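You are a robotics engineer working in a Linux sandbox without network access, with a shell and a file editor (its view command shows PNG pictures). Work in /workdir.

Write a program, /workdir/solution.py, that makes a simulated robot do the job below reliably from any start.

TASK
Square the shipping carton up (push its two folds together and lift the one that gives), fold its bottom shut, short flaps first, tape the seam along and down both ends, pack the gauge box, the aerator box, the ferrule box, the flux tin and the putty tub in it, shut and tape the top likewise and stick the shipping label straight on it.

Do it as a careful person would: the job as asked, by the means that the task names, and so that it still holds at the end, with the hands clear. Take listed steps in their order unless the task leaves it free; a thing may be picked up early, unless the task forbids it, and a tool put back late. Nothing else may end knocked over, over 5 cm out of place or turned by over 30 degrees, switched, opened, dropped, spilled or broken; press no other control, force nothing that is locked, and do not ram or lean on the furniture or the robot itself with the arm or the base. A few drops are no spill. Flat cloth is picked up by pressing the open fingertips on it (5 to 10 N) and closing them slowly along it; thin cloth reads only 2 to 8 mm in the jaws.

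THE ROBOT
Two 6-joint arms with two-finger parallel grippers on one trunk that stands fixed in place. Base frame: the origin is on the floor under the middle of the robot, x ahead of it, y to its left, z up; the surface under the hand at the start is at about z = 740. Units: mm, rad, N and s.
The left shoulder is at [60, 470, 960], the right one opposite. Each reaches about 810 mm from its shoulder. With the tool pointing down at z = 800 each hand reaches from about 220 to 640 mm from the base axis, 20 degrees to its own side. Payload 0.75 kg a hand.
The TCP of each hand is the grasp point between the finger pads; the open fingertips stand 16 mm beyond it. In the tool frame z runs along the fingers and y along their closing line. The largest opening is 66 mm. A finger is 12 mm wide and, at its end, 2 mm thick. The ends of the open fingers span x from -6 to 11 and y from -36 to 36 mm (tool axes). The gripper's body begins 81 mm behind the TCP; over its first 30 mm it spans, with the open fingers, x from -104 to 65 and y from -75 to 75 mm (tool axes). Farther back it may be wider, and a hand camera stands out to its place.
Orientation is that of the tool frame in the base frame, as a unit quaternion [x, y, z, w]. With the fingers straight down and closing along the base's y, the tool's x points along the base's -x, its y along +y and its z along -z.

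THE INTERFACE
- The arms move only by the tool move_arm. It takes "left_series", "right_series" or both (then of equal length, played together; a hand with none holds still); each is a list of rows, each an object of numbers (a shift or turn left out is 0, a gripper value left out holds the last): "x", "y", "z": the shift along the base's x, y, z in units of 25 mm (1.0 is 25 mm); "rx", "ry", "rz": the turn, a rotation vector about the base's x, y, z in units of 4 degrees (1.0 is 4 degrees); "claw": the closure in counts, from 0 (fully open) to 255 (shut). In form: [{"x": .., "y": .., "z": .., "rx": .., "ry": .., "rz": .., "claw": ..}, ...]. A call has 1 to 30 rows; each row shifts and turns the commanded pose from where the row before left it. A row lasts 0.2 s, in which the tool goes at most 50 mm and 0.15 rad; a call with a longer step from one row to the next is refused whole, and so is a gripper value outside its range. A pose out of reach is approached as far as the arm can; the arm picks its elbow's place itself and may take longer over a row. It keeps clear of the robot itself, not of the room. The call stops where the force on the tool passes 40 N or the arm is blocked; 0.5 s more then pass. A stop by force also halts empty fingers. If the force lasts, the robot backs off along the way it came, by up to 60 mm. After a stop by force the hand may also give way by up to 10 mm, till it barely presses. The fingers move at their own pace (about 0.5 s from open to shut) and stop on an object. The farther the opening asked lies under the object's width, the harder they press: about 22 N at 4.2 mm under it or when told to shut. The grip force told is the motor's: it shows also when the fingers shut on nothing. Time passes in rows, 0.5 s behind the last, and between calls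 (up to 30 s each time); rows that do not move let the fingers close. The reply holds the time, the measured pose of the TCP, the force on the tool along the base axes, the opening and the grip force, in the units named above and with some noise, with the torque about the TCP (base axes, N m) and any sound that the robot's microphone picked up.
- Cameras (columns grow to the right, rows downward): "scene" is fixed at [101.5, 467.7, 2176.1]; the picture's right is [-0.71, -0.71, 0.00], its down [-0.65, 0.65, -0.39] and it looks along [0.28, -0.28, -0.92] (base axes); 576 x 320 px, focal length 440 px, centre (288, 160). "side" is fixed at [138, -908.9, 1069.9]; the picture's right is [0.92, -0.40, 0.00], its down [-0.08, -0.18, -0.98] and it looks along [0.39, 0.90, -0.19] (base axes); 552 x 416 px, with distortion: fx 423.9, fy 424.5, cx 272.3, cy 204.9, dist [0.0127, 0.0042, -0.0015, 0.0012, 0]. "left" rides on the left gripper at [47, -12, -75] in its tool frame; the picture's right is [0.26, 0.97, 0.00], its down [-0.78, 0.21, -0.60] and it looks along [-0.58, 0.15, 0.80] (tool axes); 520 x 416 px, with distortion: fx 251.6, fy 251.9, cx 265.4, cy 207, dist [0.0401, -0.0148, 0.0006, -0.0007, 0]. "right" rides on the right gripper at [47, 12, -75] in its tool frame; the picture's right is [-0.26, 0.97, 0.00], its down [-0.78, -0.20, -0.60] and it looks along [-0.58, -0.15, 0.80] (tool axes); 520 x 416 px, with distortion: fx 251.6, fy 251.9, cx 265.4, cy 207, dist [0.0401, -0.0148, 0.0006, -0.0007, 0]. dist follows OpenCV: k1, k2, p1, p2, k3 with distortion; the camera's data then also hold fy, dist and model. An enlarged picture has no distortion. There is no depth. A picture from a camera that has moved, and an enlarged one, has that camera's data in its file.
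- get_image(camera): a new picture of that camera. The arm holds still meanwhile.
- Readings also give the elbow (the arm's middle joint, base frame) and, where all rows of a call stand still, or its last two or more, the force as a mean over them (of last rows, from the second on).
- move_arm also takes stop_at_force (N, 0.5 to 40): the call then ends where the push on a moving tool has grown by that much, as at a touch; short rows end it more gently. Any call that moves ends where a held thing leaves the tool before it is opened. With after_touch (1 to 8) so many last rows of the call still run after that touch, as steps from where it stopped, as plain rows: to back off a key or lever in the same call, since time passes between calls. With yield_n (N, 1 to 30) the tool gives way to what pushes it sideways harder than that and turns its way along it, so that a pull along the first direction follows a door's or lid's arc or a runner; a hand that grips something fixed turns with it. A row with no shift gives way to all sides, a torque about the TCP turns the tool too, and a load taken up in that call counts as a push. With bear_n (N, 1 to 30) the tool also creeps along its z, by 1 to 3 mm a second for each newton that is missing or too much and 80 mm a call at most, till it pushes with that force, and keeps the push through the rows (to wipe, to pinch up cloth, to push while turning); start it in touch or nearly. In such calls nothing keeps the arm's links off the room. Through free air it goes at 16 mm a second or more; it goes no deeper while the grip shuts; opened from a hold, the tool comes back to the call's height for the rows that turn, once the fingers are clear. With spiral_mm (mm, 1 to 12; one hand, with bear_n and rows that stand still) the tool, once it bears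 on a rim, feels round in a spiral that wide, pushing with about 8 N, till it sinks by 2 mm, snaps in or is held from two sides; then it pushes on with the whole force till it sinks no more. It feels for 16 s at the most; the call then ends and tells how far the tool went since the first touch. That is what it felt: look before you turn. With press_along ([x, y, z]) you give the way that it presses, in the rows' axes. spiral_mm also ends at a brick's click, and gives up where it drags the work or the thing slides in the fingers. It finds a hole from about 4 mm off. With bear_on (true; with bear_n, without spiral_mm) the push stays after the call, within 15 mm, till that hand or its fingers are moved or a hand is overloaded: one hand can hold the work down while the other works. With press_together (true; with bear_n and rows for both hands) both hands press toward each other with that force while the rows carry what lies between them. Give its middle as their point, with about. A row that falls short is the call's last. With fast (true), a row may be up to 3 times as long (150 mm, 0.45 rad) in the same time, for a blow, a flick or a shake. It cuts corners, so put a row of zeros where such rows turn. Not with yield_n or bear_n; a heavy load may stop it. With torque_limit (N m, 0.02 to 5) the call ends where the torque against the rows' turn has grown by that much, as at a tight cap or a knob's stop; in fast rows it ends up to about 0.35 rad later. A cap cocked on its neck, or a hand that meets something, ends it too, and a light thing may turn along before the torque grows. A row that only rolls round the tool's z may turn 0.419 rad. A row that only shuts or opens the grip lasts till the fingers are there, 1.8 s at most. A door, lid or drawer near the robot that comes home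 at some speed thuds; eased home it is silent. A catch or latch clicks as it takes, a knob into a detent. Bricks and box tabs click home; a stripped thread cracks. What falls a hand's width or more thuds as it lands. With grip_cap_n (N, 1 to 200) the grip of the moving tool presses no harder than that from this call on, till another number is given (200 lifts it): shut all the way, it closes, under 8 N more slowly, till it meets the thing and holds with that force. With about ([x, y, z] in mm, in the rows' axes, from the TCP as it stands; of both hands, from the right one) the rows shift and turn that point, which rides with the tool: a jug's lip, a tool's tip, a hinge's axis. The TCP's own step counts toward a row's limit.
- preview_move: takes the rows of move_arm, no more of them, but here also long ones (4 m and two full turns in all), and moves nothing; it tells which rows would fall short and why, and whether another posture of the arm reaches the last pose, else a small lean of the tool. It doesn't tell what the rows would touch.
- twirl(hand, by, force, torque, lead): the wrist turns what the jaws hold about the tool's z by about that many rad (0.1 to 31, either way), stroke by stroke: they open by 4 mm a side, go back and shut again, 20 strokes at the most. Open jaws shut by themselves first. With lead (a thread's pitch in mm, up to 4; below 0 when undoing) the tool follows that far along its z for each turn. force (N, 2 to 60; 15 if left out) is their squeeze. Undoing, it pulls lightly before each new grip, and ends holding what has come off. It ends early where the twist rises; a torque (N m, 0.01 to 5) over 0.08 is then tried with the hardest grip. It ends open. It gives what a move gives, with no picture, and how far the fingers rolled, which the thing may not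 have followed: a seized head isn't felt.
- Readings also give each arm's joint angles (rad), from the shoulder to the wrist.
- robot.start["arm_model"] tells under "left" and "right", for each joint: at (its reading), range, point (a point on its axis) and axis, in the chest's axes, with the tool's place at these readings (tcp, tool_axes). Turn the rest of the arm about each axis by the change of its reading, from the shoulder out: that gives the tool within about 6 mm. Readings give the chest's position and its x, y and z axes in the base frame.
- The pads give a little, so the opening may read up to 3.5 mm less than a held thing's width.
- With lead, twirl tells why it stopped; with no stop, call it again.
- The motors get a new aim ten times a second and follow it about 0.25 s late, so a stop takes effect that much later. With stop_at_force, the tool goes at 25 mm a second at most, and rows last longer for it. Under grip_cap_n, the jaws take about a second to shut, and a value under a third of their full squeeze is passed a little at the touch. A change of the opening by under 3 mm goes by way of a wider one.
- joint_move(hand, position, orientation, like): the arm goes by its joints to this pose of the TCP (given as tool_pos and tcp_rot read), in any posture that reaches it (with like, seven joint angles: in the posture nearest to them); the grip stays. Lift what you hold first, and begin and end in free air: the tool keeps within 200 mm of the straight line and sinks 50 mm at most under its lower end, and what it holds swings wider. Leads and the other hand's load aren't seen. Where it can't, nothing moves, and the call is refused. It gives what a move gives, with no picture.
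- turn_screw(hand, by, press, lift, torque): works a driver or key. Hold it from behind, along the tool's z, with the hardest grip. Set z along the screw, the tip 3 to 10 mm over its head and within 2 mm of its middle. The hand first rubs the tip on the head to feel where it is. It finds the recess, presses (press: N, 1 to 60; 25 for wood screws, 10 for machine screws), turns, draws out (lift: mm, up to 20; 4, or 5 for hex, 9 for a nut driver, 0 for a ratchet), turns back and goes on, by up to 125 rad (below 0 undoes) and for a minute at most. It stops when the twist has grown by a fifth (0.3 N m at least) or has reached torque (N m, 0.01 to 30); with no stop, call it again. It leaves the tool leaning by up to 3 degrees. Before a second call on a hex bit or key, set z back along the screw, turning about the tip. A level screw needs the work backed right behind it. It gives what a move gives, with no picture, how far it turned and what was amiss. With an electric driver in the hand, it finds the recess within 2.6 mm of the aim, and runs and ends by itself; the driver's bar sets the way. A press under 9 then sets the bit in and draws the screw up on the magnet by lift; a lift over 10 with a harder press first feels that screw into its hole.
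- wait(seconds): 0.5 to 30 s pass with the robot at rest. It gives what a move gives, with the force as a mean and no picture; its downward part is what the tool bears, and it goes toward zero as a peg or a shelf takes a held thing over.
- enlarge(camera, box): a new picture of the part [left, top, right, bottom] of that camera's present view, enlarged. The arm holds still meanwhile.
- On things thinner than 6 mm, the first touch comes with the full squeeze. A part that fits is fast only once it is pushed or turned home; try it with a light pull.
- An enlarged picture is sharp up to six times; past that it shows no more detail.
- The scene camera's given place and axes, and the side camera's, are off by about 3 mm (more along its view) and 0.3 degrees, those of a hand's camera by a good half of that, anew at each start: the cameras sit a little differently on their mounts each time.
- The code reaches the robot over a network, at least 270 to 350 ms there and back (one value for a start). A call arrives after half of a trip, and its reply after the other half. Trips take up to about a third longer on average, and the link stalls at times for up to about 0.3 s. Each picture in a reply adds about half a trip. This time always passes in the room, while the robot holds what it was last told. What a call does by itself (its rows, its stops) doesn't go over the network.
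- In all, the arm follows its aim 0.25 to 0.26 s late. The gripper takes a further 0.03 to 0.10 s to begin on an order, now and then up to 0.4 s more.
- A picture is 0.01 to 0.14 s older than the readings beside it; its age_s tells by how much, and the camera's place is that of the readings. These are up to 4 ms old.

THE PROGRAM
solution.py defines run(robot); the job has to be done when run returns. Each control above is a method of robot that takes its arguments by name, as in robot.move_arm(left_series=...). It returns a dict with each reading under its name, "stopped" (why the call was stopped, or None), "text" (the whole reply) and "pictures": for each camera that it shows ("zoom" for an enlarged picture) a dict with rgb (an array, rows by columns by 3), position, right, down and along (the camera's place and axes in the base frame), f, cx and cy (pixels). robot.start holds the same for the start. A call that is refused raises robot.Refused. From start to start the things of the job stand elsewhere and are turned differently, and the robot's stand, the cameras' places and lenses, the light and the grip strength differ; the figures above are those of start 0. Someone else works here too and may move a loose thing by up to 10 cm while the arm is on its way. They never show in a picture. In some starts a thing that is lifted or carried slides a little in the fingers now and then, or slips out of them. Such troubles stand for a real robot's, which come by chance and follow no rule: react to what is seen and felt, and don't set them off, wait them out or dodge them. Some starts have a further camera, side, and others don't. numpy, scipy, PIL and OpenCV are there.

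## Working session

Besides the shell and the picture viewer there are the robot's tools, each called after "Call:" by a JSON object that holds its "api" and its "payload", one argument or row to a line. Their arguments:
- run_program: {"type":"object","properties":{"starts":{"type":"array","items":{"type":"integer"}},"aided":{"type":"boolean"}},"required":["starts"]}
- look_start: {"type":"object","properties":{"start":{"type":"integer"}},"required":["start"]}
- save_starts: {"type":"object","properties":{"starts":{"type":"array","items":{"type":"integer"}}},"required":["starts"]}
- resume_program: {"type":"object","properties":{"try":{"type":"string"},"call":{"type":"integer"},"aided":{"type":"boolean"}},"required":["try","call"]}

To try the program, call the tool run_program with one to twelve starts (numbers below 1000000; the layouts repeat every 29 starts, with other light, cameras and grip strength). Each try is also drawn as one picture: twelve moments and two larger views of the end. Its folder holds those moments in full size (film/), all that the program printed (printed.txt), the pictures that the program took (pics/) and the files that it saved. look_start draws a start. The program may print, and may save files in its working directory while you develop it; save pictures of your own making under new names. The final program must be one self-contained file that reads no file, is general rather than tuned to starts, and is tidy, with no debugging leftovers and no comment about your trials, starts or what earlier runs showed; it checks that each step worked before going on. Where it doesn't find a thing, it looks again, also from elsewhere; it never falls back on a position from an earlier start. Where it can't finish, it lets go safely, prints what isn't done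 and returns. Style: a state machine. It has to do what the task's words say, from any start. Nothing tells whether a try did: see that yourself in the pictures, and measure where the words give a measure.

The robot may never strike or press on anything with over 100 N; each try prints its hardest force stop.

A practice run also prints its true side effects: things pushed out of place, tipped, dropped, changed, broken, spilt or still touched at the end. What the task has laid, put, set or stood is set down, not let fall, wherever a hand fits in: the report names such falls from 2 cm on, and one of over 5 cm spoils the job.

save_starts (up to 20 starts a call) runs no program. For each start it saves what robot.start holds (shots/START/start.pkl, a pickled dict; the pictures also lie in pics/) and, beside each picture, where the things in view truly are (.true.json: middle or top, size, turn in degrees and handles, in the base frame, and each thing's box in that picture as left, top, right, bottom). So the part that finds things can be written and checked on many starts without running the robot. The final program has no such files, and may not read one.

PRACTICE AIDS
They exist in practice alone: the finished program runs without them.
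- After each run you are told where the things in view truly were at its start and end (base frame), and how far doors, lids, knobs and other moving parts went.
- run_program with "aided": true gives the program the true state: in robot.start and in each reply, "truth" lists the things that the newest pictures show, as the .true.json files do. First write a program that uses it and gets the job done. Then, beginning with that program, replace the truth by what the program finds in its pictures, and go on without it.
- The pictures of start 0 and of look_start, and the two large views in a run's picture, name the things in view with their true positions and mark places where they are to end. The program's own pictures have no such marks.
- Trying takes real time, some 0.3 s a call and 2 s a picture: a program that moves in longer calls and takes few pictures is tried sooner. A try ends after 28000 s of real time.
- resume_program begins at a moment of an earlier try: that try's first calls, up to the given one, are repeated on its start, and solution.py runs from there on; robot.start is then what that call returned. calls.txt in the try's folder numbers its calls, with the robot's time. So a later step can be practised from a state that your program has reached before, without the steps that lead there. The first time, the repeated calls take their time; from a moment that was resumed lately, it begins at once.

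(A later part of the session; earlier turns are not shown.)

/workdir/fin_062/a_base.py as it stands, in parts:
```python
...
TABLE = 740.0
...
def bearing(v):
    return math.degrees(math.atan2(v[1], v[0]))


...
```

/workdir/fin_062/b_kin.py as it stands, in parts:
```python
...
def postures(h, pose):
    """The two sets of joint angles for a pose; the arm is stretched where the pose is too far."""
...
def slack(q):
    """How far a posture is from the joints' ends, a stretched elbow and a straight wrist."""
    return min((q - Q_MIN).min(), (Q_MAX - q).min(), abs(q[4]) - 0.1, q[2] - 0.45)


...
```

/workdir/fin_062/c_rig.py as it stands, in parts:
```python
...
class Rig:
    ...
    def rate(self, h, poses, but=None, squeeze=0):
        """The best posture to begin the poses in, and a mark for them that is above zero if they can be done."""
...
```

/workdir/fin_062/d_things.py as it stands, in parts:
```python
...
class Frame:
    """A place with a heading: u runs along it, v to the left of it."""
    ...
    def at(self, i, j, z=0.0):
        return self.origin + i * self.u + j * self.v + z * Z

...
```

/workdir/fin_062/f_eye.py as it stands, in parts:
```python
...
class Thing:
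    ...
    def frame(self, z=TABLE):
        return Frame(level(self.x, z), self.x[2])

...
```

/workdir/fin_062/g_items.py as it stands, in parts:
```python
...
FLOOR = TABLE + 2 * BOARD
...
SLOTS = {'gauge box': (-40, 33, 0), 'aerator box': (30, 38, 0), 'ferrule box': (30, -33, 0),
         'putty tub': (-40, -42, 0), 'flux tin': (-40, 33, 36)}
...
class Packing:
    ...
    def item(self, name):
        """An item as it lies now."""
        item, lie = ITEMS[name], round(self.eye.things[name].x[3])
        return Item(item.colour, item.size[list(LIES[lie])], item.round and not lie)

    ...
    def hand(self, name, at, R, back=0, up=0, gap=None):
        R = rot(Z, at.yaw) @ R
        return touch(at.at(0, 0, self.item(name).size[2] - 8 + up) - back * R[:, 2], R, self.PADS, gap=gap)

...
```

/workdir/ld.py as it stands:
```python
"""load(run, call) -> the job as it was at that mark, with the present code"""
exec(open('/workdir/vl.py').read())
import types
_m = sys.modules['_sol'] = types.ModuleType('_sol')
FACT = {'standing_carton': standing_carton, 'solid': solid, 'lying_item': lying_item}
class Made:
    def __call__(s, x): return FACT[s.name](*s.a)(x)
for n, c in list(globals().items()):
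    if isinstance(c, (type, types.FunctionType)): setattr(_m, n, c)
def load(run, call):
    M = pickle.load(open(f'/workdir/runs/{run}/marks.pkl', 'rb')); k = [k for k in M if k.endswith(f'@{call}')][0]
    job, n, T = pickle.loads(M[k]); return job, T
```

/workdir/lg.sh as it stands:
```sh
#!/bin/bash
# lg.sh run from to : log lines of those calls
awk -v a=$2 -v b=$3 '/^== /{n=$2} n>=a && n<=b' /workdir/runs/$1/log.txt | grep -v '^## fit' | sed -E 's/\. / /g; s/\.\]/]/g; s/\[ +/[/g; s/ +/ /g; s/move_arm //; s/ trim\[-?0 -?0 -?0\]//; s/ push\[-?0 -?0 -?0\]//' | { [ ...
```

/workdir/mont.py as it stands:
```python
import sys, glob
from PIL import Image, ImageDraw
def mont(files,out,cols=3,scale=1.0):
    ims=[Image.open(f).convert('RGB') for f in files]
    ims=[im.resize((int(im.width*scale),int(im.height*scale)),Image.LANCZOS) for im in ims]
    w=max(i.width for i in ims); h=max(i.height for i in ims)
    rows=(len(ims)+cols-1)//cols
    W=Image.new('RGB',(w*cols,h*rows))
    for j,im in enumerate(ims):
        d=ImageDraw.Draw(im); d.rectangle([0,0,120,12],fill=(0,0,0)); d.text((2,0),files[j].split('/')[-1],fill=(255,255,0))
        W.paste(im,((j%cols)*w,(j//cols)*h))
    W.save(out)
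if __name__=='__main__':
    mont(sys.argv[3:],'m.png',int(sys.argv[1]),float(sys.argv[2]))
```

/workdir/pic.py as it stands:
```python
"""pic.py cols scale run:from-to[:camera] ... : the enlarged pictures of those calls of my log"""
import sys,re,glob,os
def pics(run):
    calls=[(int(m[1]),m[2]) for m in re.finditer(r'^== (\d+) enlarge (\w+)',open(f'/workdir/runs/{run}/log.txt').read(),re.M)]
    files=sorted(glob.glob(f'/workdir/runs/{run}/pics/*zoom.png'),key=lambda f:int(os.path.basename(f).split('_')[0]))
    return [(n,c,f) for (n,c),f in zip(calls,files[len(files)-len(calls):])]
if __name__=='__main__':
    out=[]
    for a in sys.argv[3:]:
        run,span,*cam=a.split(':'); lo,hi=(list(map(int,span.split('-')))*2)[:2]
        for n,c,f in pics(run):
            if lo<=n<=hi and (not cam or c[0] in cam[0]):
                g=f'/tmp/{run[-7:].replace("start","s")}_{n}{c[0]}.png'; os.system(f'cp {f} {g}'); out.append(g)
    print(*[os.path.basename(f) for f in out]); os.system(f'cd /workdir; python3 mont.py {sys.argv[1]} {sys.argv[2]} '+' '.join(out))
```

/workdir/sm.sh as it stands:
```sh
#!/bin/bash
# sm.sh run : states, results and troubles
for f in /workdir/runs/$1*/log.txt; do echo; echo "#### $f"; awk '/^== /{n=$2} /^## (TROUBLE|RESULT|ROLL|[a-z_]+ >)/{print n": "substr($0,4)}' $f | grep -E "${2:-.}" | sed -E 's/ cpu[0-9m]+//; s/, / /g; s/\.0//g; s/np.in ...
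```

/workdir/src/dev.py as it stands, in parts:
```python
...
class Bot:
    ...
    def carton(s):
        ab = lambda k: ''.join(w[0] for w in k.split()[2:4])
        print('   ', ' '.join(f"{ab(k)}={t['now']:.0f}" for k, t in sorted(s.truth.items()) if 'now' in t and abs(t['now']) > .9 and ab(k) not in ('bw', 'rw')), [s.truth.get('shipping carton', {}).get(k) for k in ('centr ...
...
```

View /workdir/m.png

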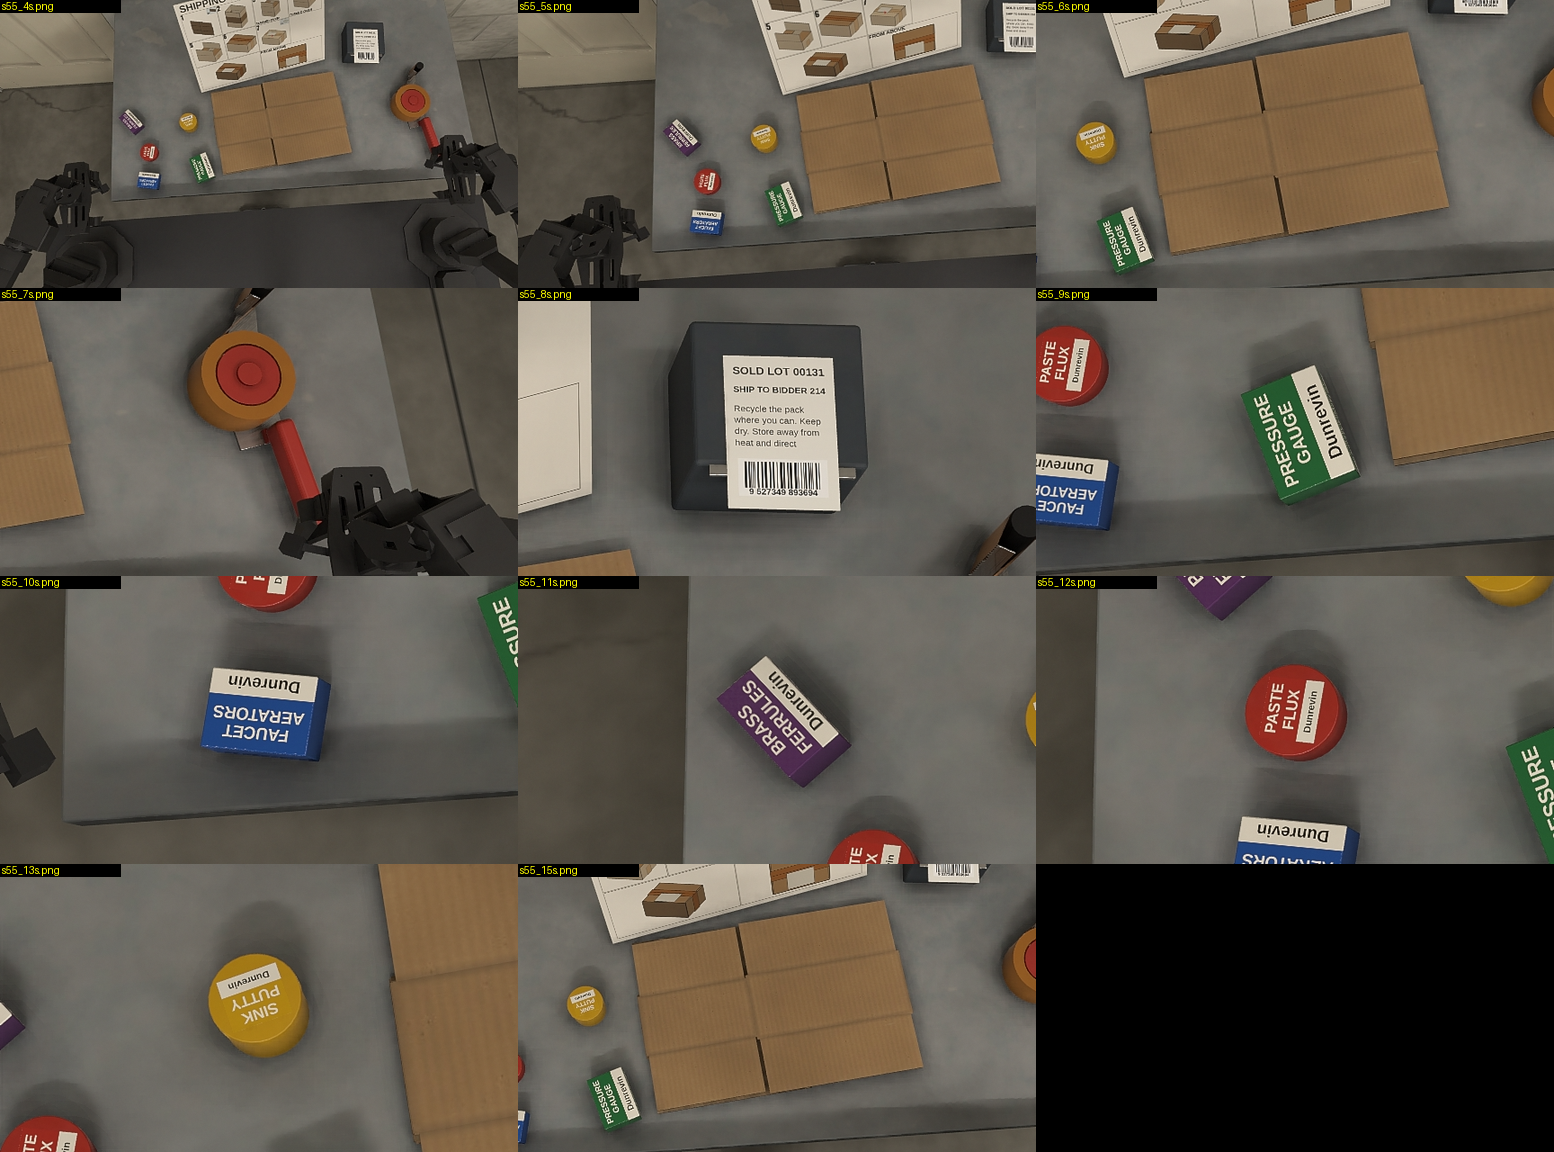

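```bash
cd /workdir; cat fin/b_kin.py | sed -n '/^def slack/,/^def between/p'; cat fin/j_turn.py; cat > t65.py <<'E'
from ld import *
np.set_printoptions(precision=2)
for run,n in (('062_start46',472),('062_start54',474)):
    job=load(run,n)[0]; P=job.packing; rig=job.rig; name,R=P.holding[LEFT]; carton=job.carton.frame(); i,j,z=SLOTS[name]
    yaw = carton.yaw + math.copysign(90, j) - bearing(R[:, 0]); at = Frame(carton.at(i, j, FLOOR - TABLE + z), yaw)
    way = [P.hand(name, Frame(carton.at(i * k, j * (k + 0.2 * (k < 0.5)), up), yaw), R) for k, up in ((0.4, 235 - P.item(name).size[2] / 2), (0.8, FLOOR - TABLE + z + 48))]+[P.hand(name,at,R)]
    for w in way: print(w.p.round(), [(q.round(2),round(slack(q),2)) for q in postures(LEFT,w)[:2]])
    print(rig.rate(LEFT,way))
E
python3 t65.py
```

```text
def slack(q):
    """How far a posture is from the joints' ends, a stretched elbow and a straight wrist."""
    return min((q - Q_MIN).min(), (Q_MAX - q).min(), abs(q[4]) - 0.1, q[2] - 0.45)


def trace(h, poses, q):
    """The postures, from one near q on, that lead the hand through the poses."""
    found = [posture_near(h, poses[0], q)]
    for a, b in zip(poses, poses[1:]):
        n = 1 + int(max(norm(b.p - a.p) / 40, angle(a.R, b.R) / 10))
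        for i in range(1, n + 1):
            found.append(posture_near(h, b if i == n else blend(a, b, i / n), found[-1]))
    return found


def between(a, b):


# ---------------------------------------------------------------- turning the carton over and carrying it

class Carrying:
    """Holds the carton between the open fingertips of both hands, pressed on its long walls."""

    WALL = SIDE + BOARD / 2

    def __init__(self, rig, eye):
        self.rig, self.eye, self.carton = rig, eye, eye.things['carton']

    def turn_over(self):
        rig, at = self.rig, self.carton.frame(RIM_ON_FLAPS - LONG_WALL / 2 - 15)
        goal = Frame(level(PACKING_PLACE.origin, RIM_ON_BOTTOM - LONG_WALL / 2 + 15), PACKING_PLACE.yaw)

        def pose(h, k, way, roll, force=9, out=0, up=0):
            frame = at.toward(goal, k)
            turn, dip, off = rot(frame.v, way * 180 * k), 35 * cos(180 * k), SIGN[h] * frame.v
            R = aim(-off * cos(dip) - turn @ Z * sin(dip), y=roll * turn @ frame.u)
            corner = 2.5 + 8.5 * np.clip(-4 * R[:, 0] @ off, -1, 1)
            point = frame.at(0, SIGN[h] * (self.WALL + out), up + 80 * max(0, sin(180 * k)) ** 0.5)
            return touch(point, R, (corner, 0, 16), -force * off, OPEN)

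        def plan(h, *how):
            return ([pose(h, 0, *how, 0, 60, 120), pose(h, 0, *how, 0, 40, 20), pose(h, 0, *how, 0, 12), pose(h, 0, *how, 0),
                     pose(h, 0, *how), pose(h, 0, *how, up=30)] + [pose(h, k / 12, *how) for k in range(1, 12)]
                    + [pose(h, 1, *how, up=25), pose(h, 1, *how), pose(h, 1, *how, 0, 10), pose(h, 1, *how, 0, 40, 40),
                       pose(h, 1, *how, 0, 60, 170)])

        marks = {(h, way, roll): rig.rate(h, plan(h, way, roll), ('carton',))[0] for h in SIDES for way in (1, -1) for roll in (1, -1)}
        way = max((1, -1), key=lambda k: min(max(marks[h, k, 1], marks[h, k, -1]) for h in SIDES))
        plans = {h: plan(h, way, max((1, -1), key=lambda roll: marks[h, way, roll])) for h in SIDES}
        part = lambda i, k: {h: plans[h][i:k] for h in SIDES}
        for h in SIDES:
            rig.enter(h, plans[h])
        self.eye.confirm()
        rig.move(part(1, 3))
        rig.settle(*SIDES)
        rig.move(part(3, 5), step=5, still=1)
        rig.see_through(part(5, -4), step=15, turn=5)
        rig.see_through(part(-4, -3), step=5, still=1)
        self.carton.become(standing_carton(RIM_ON_BOTTOM), (*goal.origin[:2], goal.yaw, 90, 0, 0, 0, 0), (20, 20, 6, 2, 4, 4, 4, 4))
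        self.eye.enter_up('carton')
        rig.move(part(-3, None), step=15)

    def carry(self, goal, height):
        """Takes the standing carton to a place; long flaps that hang outward are pushed up first."""
        rig, at = self.rig, self.carton.frame(height)
        splayed = self.carton.x[6:].min() < -35

        def pose(h, k, force=0, out=0, up=0):
            frame = at.toward(Frame(level(goal.origin, height), goal.yaw), k)
            off = SIGN[h] * frame.v
            return touch(frame.at(0, SIGN[h] * (self.WALL + out), up), lean(-off, 32), (-6, 0, 16), -force * off, OPEN)

        def both(*steps):
            return {h: [pose(h, *step) for step in steps] for h in SIDES}

        for h, plan in both((0, 0, 100, 150), (0, 0, 90, 62), (0,), (1,), (1, 0, 80, 150)).items():
            rig.enter(h, plan)
        self.eye.confirm()
        if splayed:
            rig.move(both((0, 0, 90, 62)))
            rig.move(both((0, 0, 45, 70), (0, 3, 20, 90), (0, 6, -4, 100)), step=10, still=5)
            self.carton.x[6:] = -15
        rig.move(both((0, 0, 50, 80), (0, 0, 30, 10), (0, 0, 12)), step=15)
        rig.settle(*SIDES, rounds=1)
        rig.move(both((0,), (0, 11)), step=5, still=1)
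        rig.see_through(both((0, 11, 0, 10), (1, 11, 0, 10), (1, 11, 0, -3)), step=12, turn=4, still=1)
        self.carton.x[:3] = *goal.origin[:2], goal.yaw
        self.eye.enter_up('carton')
        rig.move(both((1, 0, 10), (1, 0, 60, 40), (1, 0, 80, 150)), step=15)
[410.  30. 989.] [(array([ 0.9 ,  0.95,  0.28, -0.  ,  1.92,  2.47]), np.float64(-0.17)), (array([ 0.9 ,  0.95,  0.28,  3.14, -1.92, -0.67]), np.float64(-0.17))]
[422.  23. 823.] [(array([ 0.89,  0.96,  0.81, -0.  ,  1.37,  2.46]), np.float64(0.26)), (array([ 0.89,  0.96,  0.81,  3.14, -1.37, -0.68]), np.float64(-0.09))]
[428.  17. 775.] [(array([ 0.89,  1.08,  0.74, -0.  ,  1.32,  2.46]), np.float64(0.14)), (array([ 0.89,  1.08,  0.74,  3.14, -1.32, -0.68]), np.float64(-0.09))]
(np.float64(-0.21322794162405576), array([ 0.9 ,  0.95,  0.28, -0.  ,  1.92,  2.47]))
[404.  28. 989.] [(array([ 0.91,  0.94,  0.29, -0.  ,  1.91,  2.47]), np.float64(-0.16)), (array([ 0.91,  0.94,  0.29,  3.14, -1.91, -0.68]), np.float64(-0.16))]
[416.  21. 823.] [(array([ 0.9 ,  0.95,  0.82, -0.  ,  1.36,  2.46]), np.float64(0.27)), (array([ 0.9 ,  0.95,  0.82,  3.14, -1.36, -0.68]), np.float64(-0.09))]
[422.  15. 775.] [(array([ 0.9 ,  1.07,  0.76, -0.  ,  1.31,  2.46]), np.float64(0.15)), (array([ 0.9 ,  1.07,  0.76,  3.14, -1.31, -0.69]), np.float64(-0.09))]
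(np.float64(-0.1857156656915145), array([ 0.91,  0.94,  0.29, -0.  ,  1.91,  2.47]))
```

```bash
cd /workdir; for s in 44 50 49 54; do n=$(grep -B30 -m1 "TROUBLE [a-z]* the fingers missed" runs/062_start$s/log.txt | grep -o "^== [0-9]*" | tail -1 | cut -d' ' -f2); ./lg.sh 062_start$s $((n-7)) $((n+7)) | grep "spot\|TROUBLE\| l p.*w[0-9]\.\|!!" | cut -c1-170; echo; done; ./sm.sh 062_start50 "gun" 150
```

```text
413 enlarge left |## spot ferrule box True [407.2 316 89.7 0 ] true [417.0, 314.0, 754.0] 90.0 
417 3 l t1013.0 | l p[405 320 751] miss[2 -2 1] r1 trim[-0 -2 -0] F[-1 1 3] w0.1
419 3 l t1016.3 | l p[409 318 842] miss[-2 0 0] r1 trim[-0 -2 -0] F[-0 -0 -4] w66.1 |## TROUBLE pack the fingers missed the ferrule box bb=90 bt=-59 fb=90 ft=-58 lb=90 lw
423 enlarge scene |## spot ferrule box False [407.2 316 89.7 0 ] true [335.0, 356.0, 754.0] 91.0 
424 14 lr t1023.1 | l p[208 404 985] miss[-2 -1 -2] r0 F[3 -0 2] w66.1 | r p[187 -399 980] miss[2 2 -1] r0 F[3 1 2] w0.1
426 enlarge scene |## spot ferrule box True [327.1 357.7 90.4 0 ] true [335.0, 356.0, 754.0] 91.0 

420 enlarge left |## spot aerator box True [381.3 380 122.9 0 ] true [385.0, 374.0, 755.0] -57.0 
424 3 l t1057.3 | l p[381 377 752] miss[1 1 2] r0 trim[1 0 -1] F[2 -0 3] w0.0
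426 3 l t1060.6 | l p[383 377 842] miss[-1 2 2] r0 trim[1 0 -1] F[-0 1 -4] w66.1 |## TROUBLE pack the fingers missed the aerator box bb=90 bt=-59 fb=90 ft=-60 lb=90 lw=89
429 enlarge scene |## spot aerator box False [381.3 380 122.9 0 ] true [467.0, 396.0, 755.0] -62.0 
430 12 lr t1066.8 | l p[210 409 986] miss[-1 -0 -1] r0 F[4 0 3] w66.1 | r p[203 -398 984] miss[1 1 1] r0 F[4 3 3] w0.0
431 enlarge scene |## spot aerator box True [464.4 402.6 118.2 0 ] true [467.0, 396.0, 755.0] -62.0 

115 enlarge left |## spot ferrule box True [544.5 139.3 168.9 0 ] true [544.0, 136.0, 754.0] 169.0 
119 3 l t248.1 | l p[550 139 751] miss[-1 -0 1] r0 trim[-2 1 -2] F[4 -3 0] w0.0
121 3 l t251.4 | l p[547 139 837] miss[2 -1 6] r1 trim[-2 1 -2] F[1 -1 -4] w66.1 |## TROUBLE clear the fingers missed the ferrule box lw=2 [[454.0, -73.0, 742.0], -82.0, 
125 enlarge scene |## spot carton True [455.2 -71.5 -82.3 3.4] true [454.0, -73.0, 742.0] -82.0 lw=2 
126 enlarge scene |## spot gauge box False [396.2 391.8 90 0 ] true [399.0, 389.0, 758.0] -90.0 
128 enlarge scene |## spot gauge box True [400.3 394.1 91.1 0 ] true [399.0, 389.0, 758.0] -90.0 

102 enlarge left |## spot ferrule box True [488.8 226.1 137.3 0 ] true [492.0, 221.0, 754.0] -43.0 
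105 3 l t216.5 | l p[487 224 750] miss[3 0 2] r1 trim[-0 0 1] F[-4 3 2] w0.0
107 3 l t219.7 | l p[490 223 840] miss[-0 2 2] r1 trim[-0 0 1] F[1 -0 -4] w66.3 |## TROUBLE clear the fingers missed the ferrule box lw=2 [[449.0, -13.0, 742.0], -91.0, 0
111 enlarge scene |## spot carton True [446.4 -8.4 -91.6 2.6] true [449.0, -13.0, 742.0] -91.0 lw=2 
112 enlarge scene |## spot gauge box False [310.8 443.3 90 0 ] true [320.0, 439.0, 758.0] 90.0 
114 enlarge scene |## spot gauge box False [310.8 443.3 90 0 ] true [320.0, 439.0, 758.0] 90.0 


#### /workdir/runs/062_start50/log.txt
270: fold > take_gun 04:45 [369 -68 -28 88 80 85 54 54] bb=54 bt=1 fb=54 lb=92 lw=89 rb=96 [[338 -143 876] -26 90]
286: RESULT held_gun (([127 34 144.]) ([ 0 -8 0.])) 
286: take_gun > tape 04:46 [369 -68 -28 88 80 85 54 54] bb=54 bt=1 fb=54 lb=92 lw=89 rb=96 [[338 -143 876] -26 90]
289: RESULT held_gun (([127 34 144.]) ([ 0 -8 0.])) 
297: RESULT held_gun (([130 34 143.]) ([-0 -6 0.])) 
323: tape > stow_gun 04:48 [373 -60 -27 89 76 84 53 54] bb=90 bt=-1 fb=90 lb=93 lw=89 rb=96 [[337 -142 876] -26 90]
325: TROUBLE stow_gun the tape gun is not to be seen in the fingers bb=90 bt=-1 fb=90 lb=93 lw=89 rb=96 [[337 -142 876] -26 90]
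329: TROUBLE stow_gun the tape gun is not to be seen in the fingers bb=90 bt=-1 fb=90 lb=93 lw=89 rb=96 [[337 -142 876] -26 90]
332: TROUBLE stow_gun the tape gun is not to be seen in the fingers bb=90 bt=-1 fb=90 lb=93 lw=89 rb=96 [[337 -142 876] -26 90]
335: TROUBLE stow_gun the tape gun is not to be seen in the fingers bb=90 bt=-1 fb=90 lb=93 lw=89 rb=96 [[337 -142 876] -26 90]
338: RESULT held_gun (([128 49 145.]) ([-4 -8 3.])) 
345: stow_gun > inspect 04:49 [373 -60 -27 89 76 84 53 54] bb=90 bt=-1 fb=90 lb=93 lw=89 rb=96 [[337 -142 876] -26 90]
570: fold > take_gun 04:59 [403 -96 -28 91 80 85 54 54] bb=90 bt=48 fb=90 ft=48 lb=90 lt=95 lw=89 rb=90 rt=88 [[362 -177 792] 152 90]
586: RESULT held_gun (([128 34 145.]) ([ 0 -7 0.])) 
586: take_gun > tape 05:00 [403 -96 -28 91 80 85 54 54] bb=90 bt=48 fb=90 ft=48 lb=90 lt=95 lw=89 rb=90 rt=88 [[362 -177 792] 152 90]
589: RESULT held_gun (([128 34 144.]) ([ 0 -7 0.])) 
598: RESULT held_gun (([119 31 159.]) ([ 0 -11 -0.])) 
625: tape > stow_gun 05:03 [397 -93 -28 91 77 76 47 48] bb=90 bt=90 fb=90 ft=90 lb=90 lt=95 lw=89 rb=90 rt=90 [[363 -177 792] 152 90]
627: RESULT held_gun (([119 50 160.]) ([ -4 -13 2.])) 
634: stow_gun > inspect 05:04 [397 -93 -28 91 77 76 47 48] bb=90 bt=90 fb=90 ft=90 lb=90 lt=95 lw=89 rb=90 rt=90 [[363 -177 792] 152 90]
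648: inspect > take_gun 05:04 [397 -94 -28 91 74 89 88 90] bb=90 bt=90 fb=90 ft=90 lb=90 lt=95 lw=89 rb=90 rt=90 [[363 -177 792] 152 90]
660: RESULT held_gun (([126 34 146.]) ([ 0 -8 0.])) 
660: take_gun > tape 05:05 [397 -94 -28 91 74 89 88 90] bb=90 bt=90 fb=90 ft=90 lb=90 lt=95 lw=89 rb=90 rt=90 [[363 -177 792] 152 90]
663: RESULT held_gun (([126 33 146.]) ([ 0 -8 0.])) 
672: RESULT held_gun (([118 31 158.]) ([ 0 -12 -1.])) 
699: tape > stow_gun 05:08 [397 -93 -28 91 73 89 86 90] bb=90 bt=90 fb=90 ft=90 lb=90 lt=95 lw=89 rb=90 rt=90 [[365 -180 792] 152 90]
701: TROUBLE stow_gun the tape gun is not to be seen in the fingers bb=90 bt=90 fb=90 ft=90 lb=90 lt=95 lw=89 rb=90 rt=90 [[365 -180 792] 152 90]
704: RESULT held_gun (([123 48 150.]) ([ -3 -10 3.])) 
712: stow_gun > inspect 05:09 [397 -93 -28 91 73 89 86 90] bb=90 bt=90 fb=90 ft=90 lb=90 lt=95 lw=89 rb=90 rt=90 [[365 -180 792] 152 90]
```

```bash
cd /workdir; ./sm.sh 062 "RESULT inspect|ROLL" 250 | grep -v "^$" | grep -v ROLL; ./sm.sh 062_start50 ROLL 300; python3 pic.py 3 1 062_start50:297-297 062_start50:325-325 062_start50:338-338 062_start50:636-648 062_start51:560-640:r
```

```text
#### /workdir/runs/062_start44/log.txt
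328: RESULT inspect ((1) [(40) (40)]) 
621: RESULT inspect ((1) [(40) (40)]) 
#### /workdir/runs/062_start45/log.txt
409: RESULT inspect ((1) [(40) (40)]) 
691: RESULT inspect ((1) [(40) (40)]) 
#### /workdir/runs/062_start46/log.txt
379: RESULT inspect ((1) [(40) (40)]) 
#### /workdir/runs/062_start47/log.txt
#### /workdir/runs/062_start48/log.txt
384: RESULT inspect ((1) [(40) (40)]) 
653: RESULT inspect ((1) [(40) (40)]) 
#### /workdir/runs/062_start49/log.txt
#### /workdir/runs/062_start50/log.txt
359: RESULT inspect ((1) [(40) (40)]) 
648: RESULT inspect ((0.6578947368421053) [(40) (24)]) 
726: RESULT inspect ((1) [(40) (40)]) 
#### /workdir/runs/062_start51/log.txt
412: RESULT inspect ((1) [(40) (40)]) 
690: RESULT inspect ((1) [(40) (40)]) 
#### /workdir/runs/062_start52/log.txt
453: RESULT inspect ((1) [(40) (40)]) 
778: RESULT inspect ((1) [(40) (40)]) 
#### /workdir/runs/062_start53/log.txt
#### /workdir/runs/062_start54/log.txt
375: RESULT inspect ((1) [(40) (40)]) 
#### /workdir/runs/062_start55/log.txt

#### /workdir/runs/062_start50/log.txt
308: ROLL -118 3 -45 ; -116 -1 -31 r; -117 2 -10 r; -111 5 8 ; -109 -1 12 ; -90 -1 14 r; -66 -1 13 rr; -44 -2 13 r; -23 0 12 r
318: ROLL 24 -2 11 rr; 64 -1 6 rr; 104 0 4 rr; 130 -1 2 r; 142 -4 -9 ; 121 1 -9 r; 120 0 -22 r; 119 0 -35 
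320: ROLL 157 7 -41 ; 184 -1 -2 
609: ROLL -120 2 -45 r; -119 2 -30 r; -119 1 -11 ; -113 3 10 ; -105 -1 11 ; -91 -2 11 ; -67 -2 11 SNAPr; -47 -2 11 ; -24 0 11 r
620: ROLL 24 -2 11 r; 63 -1 7 ; 106 -1 7 SNAPr; 140 -8 -9 ; 137 1 -8 ; 119 3 -9 r; 117 2 -21 ; 116 -1 -35 
622: ROLL 152 5 -42 ; 181 1 1 
683: ROLL -119 5 -43 r; -119 -1 -30 r; -119 1 -13 r; -111 6 11 r; -105 -1 11 ; -91 -2 11 r; -68 -2 11 r; -45 -2 11 r; -23 0 11 rr
694: ROLL 21 -1 11 rr; 63 -1 9 rr; 106 -1 8 rr; 140 -9 -9 ; 136 3 -7 ; 117 1 -7 r; 116 1 -20 ; 116 1 -34 r
696: ROLL 152 5 -42 ; 182 0 0 
s50_297r.png s50_325r.png s50_338r.png s50_638s.png s50_639s.png s50_643l.png s50_647r.png s51_616r.png s51_623r.png s51_626r.png s51_636r.png
```

View /workdir/m.png

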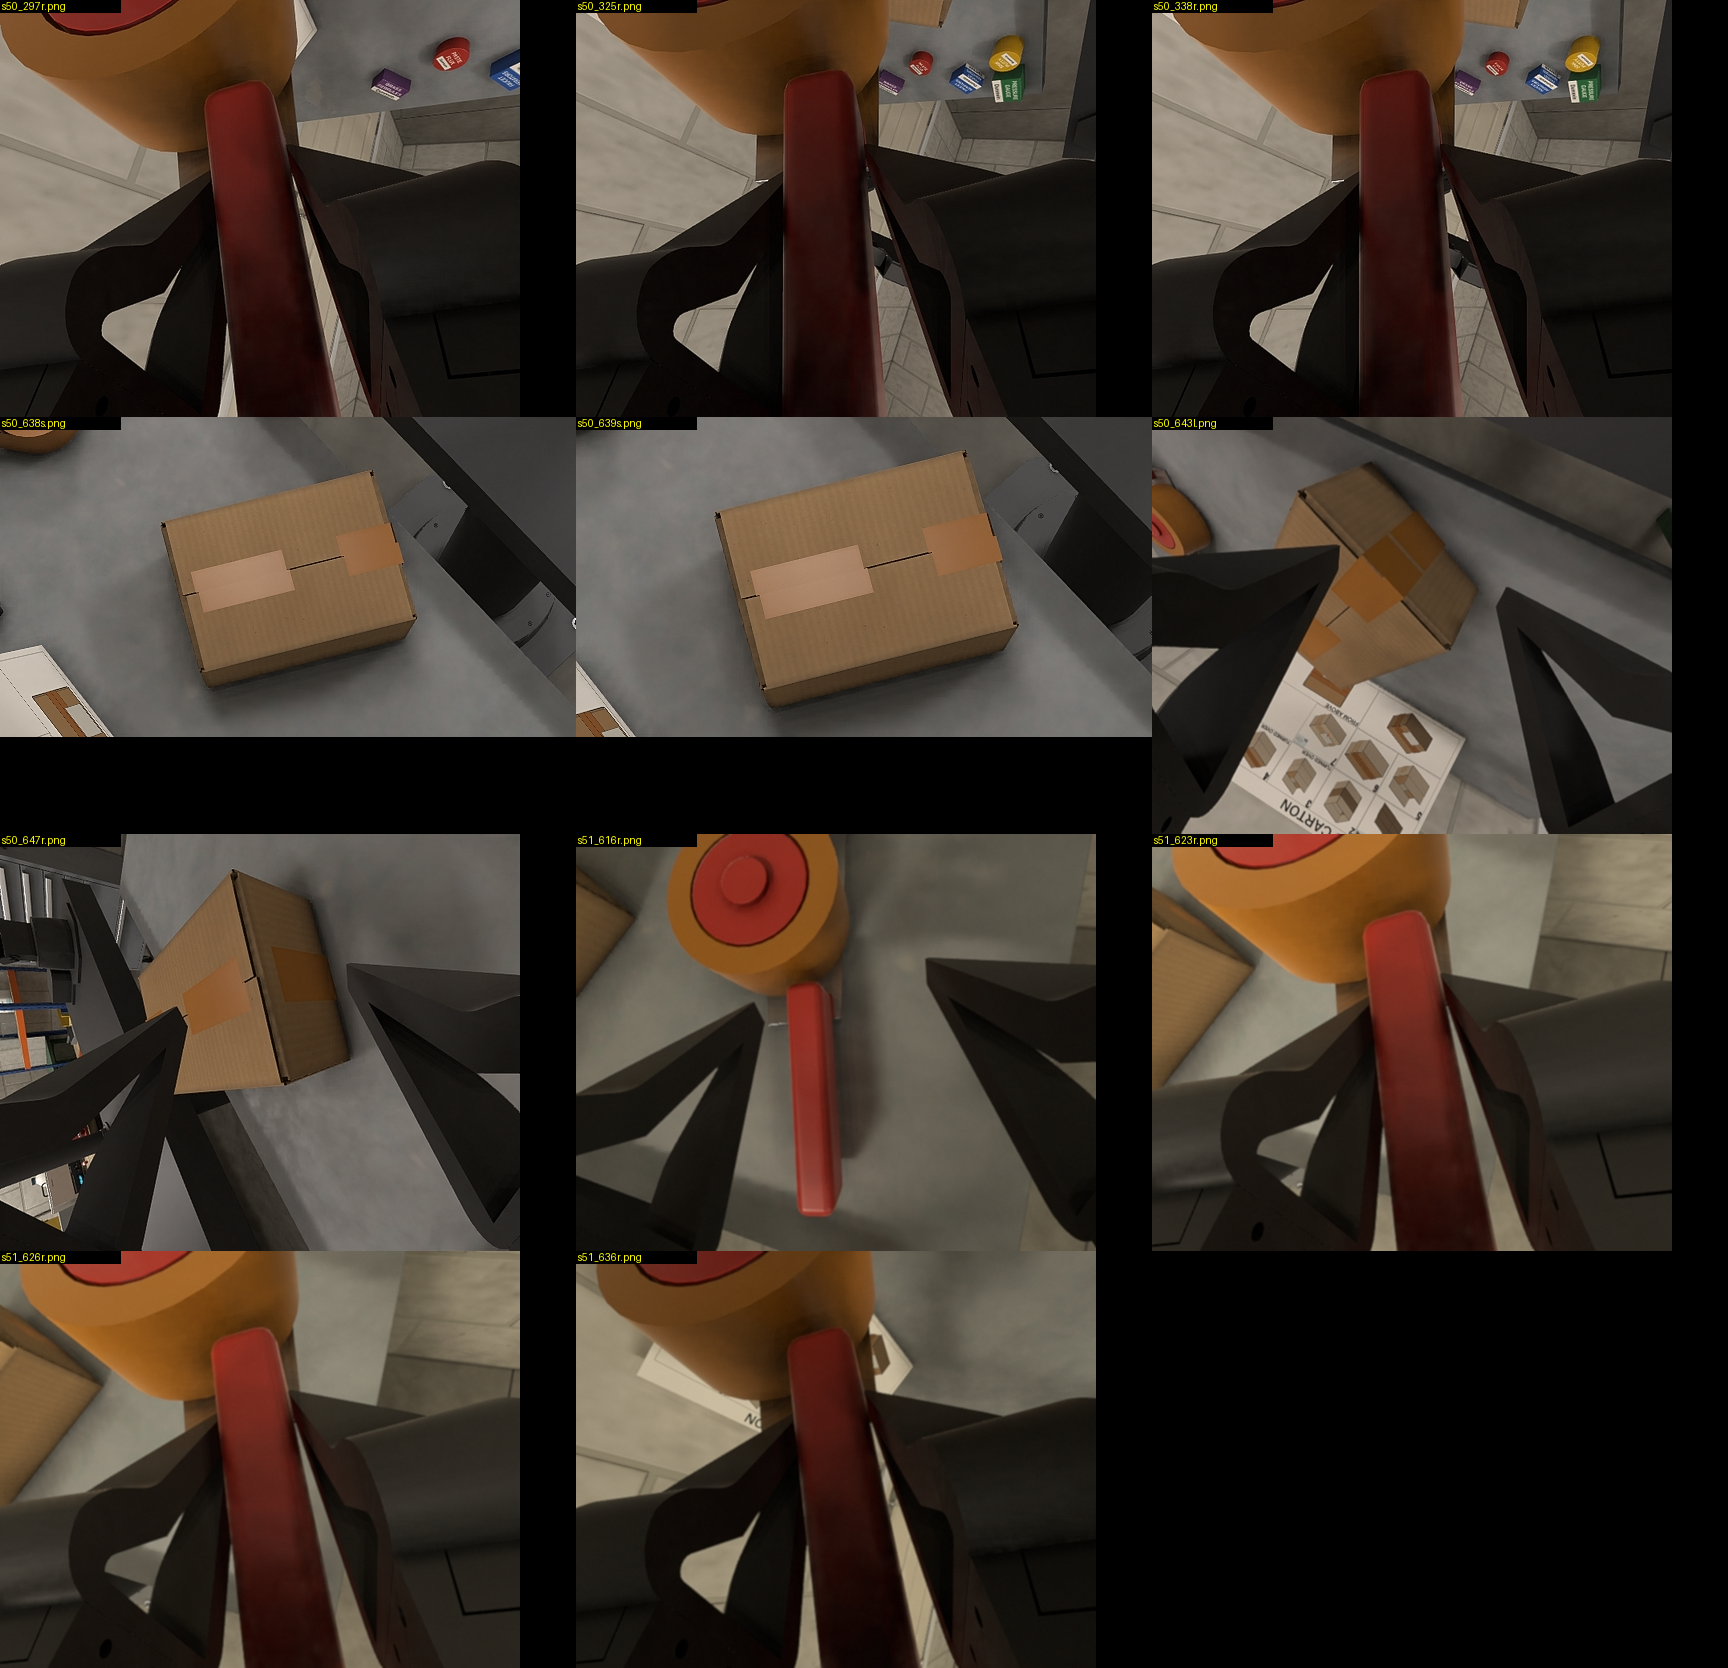

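```bash
cd /workdir; wc -l fin/*.py
```

```text
   132 fin/a_base.py
   109 fin/b_kin.py
   339 fin/c_rig.py
   111 fin/d_things.py
    92 fin/dev.py
   193 fin/e_sight.py
   267 fin/f_eye.py
   260 fin/g_items.py
   266 fin/h_square.py
   151 fin/i_fold.py
    73 fin/j_turn.py
   147 fin/k_tape.py
    88 fin/l_label.py
   228 fin/y_job.py
  2456 total
```

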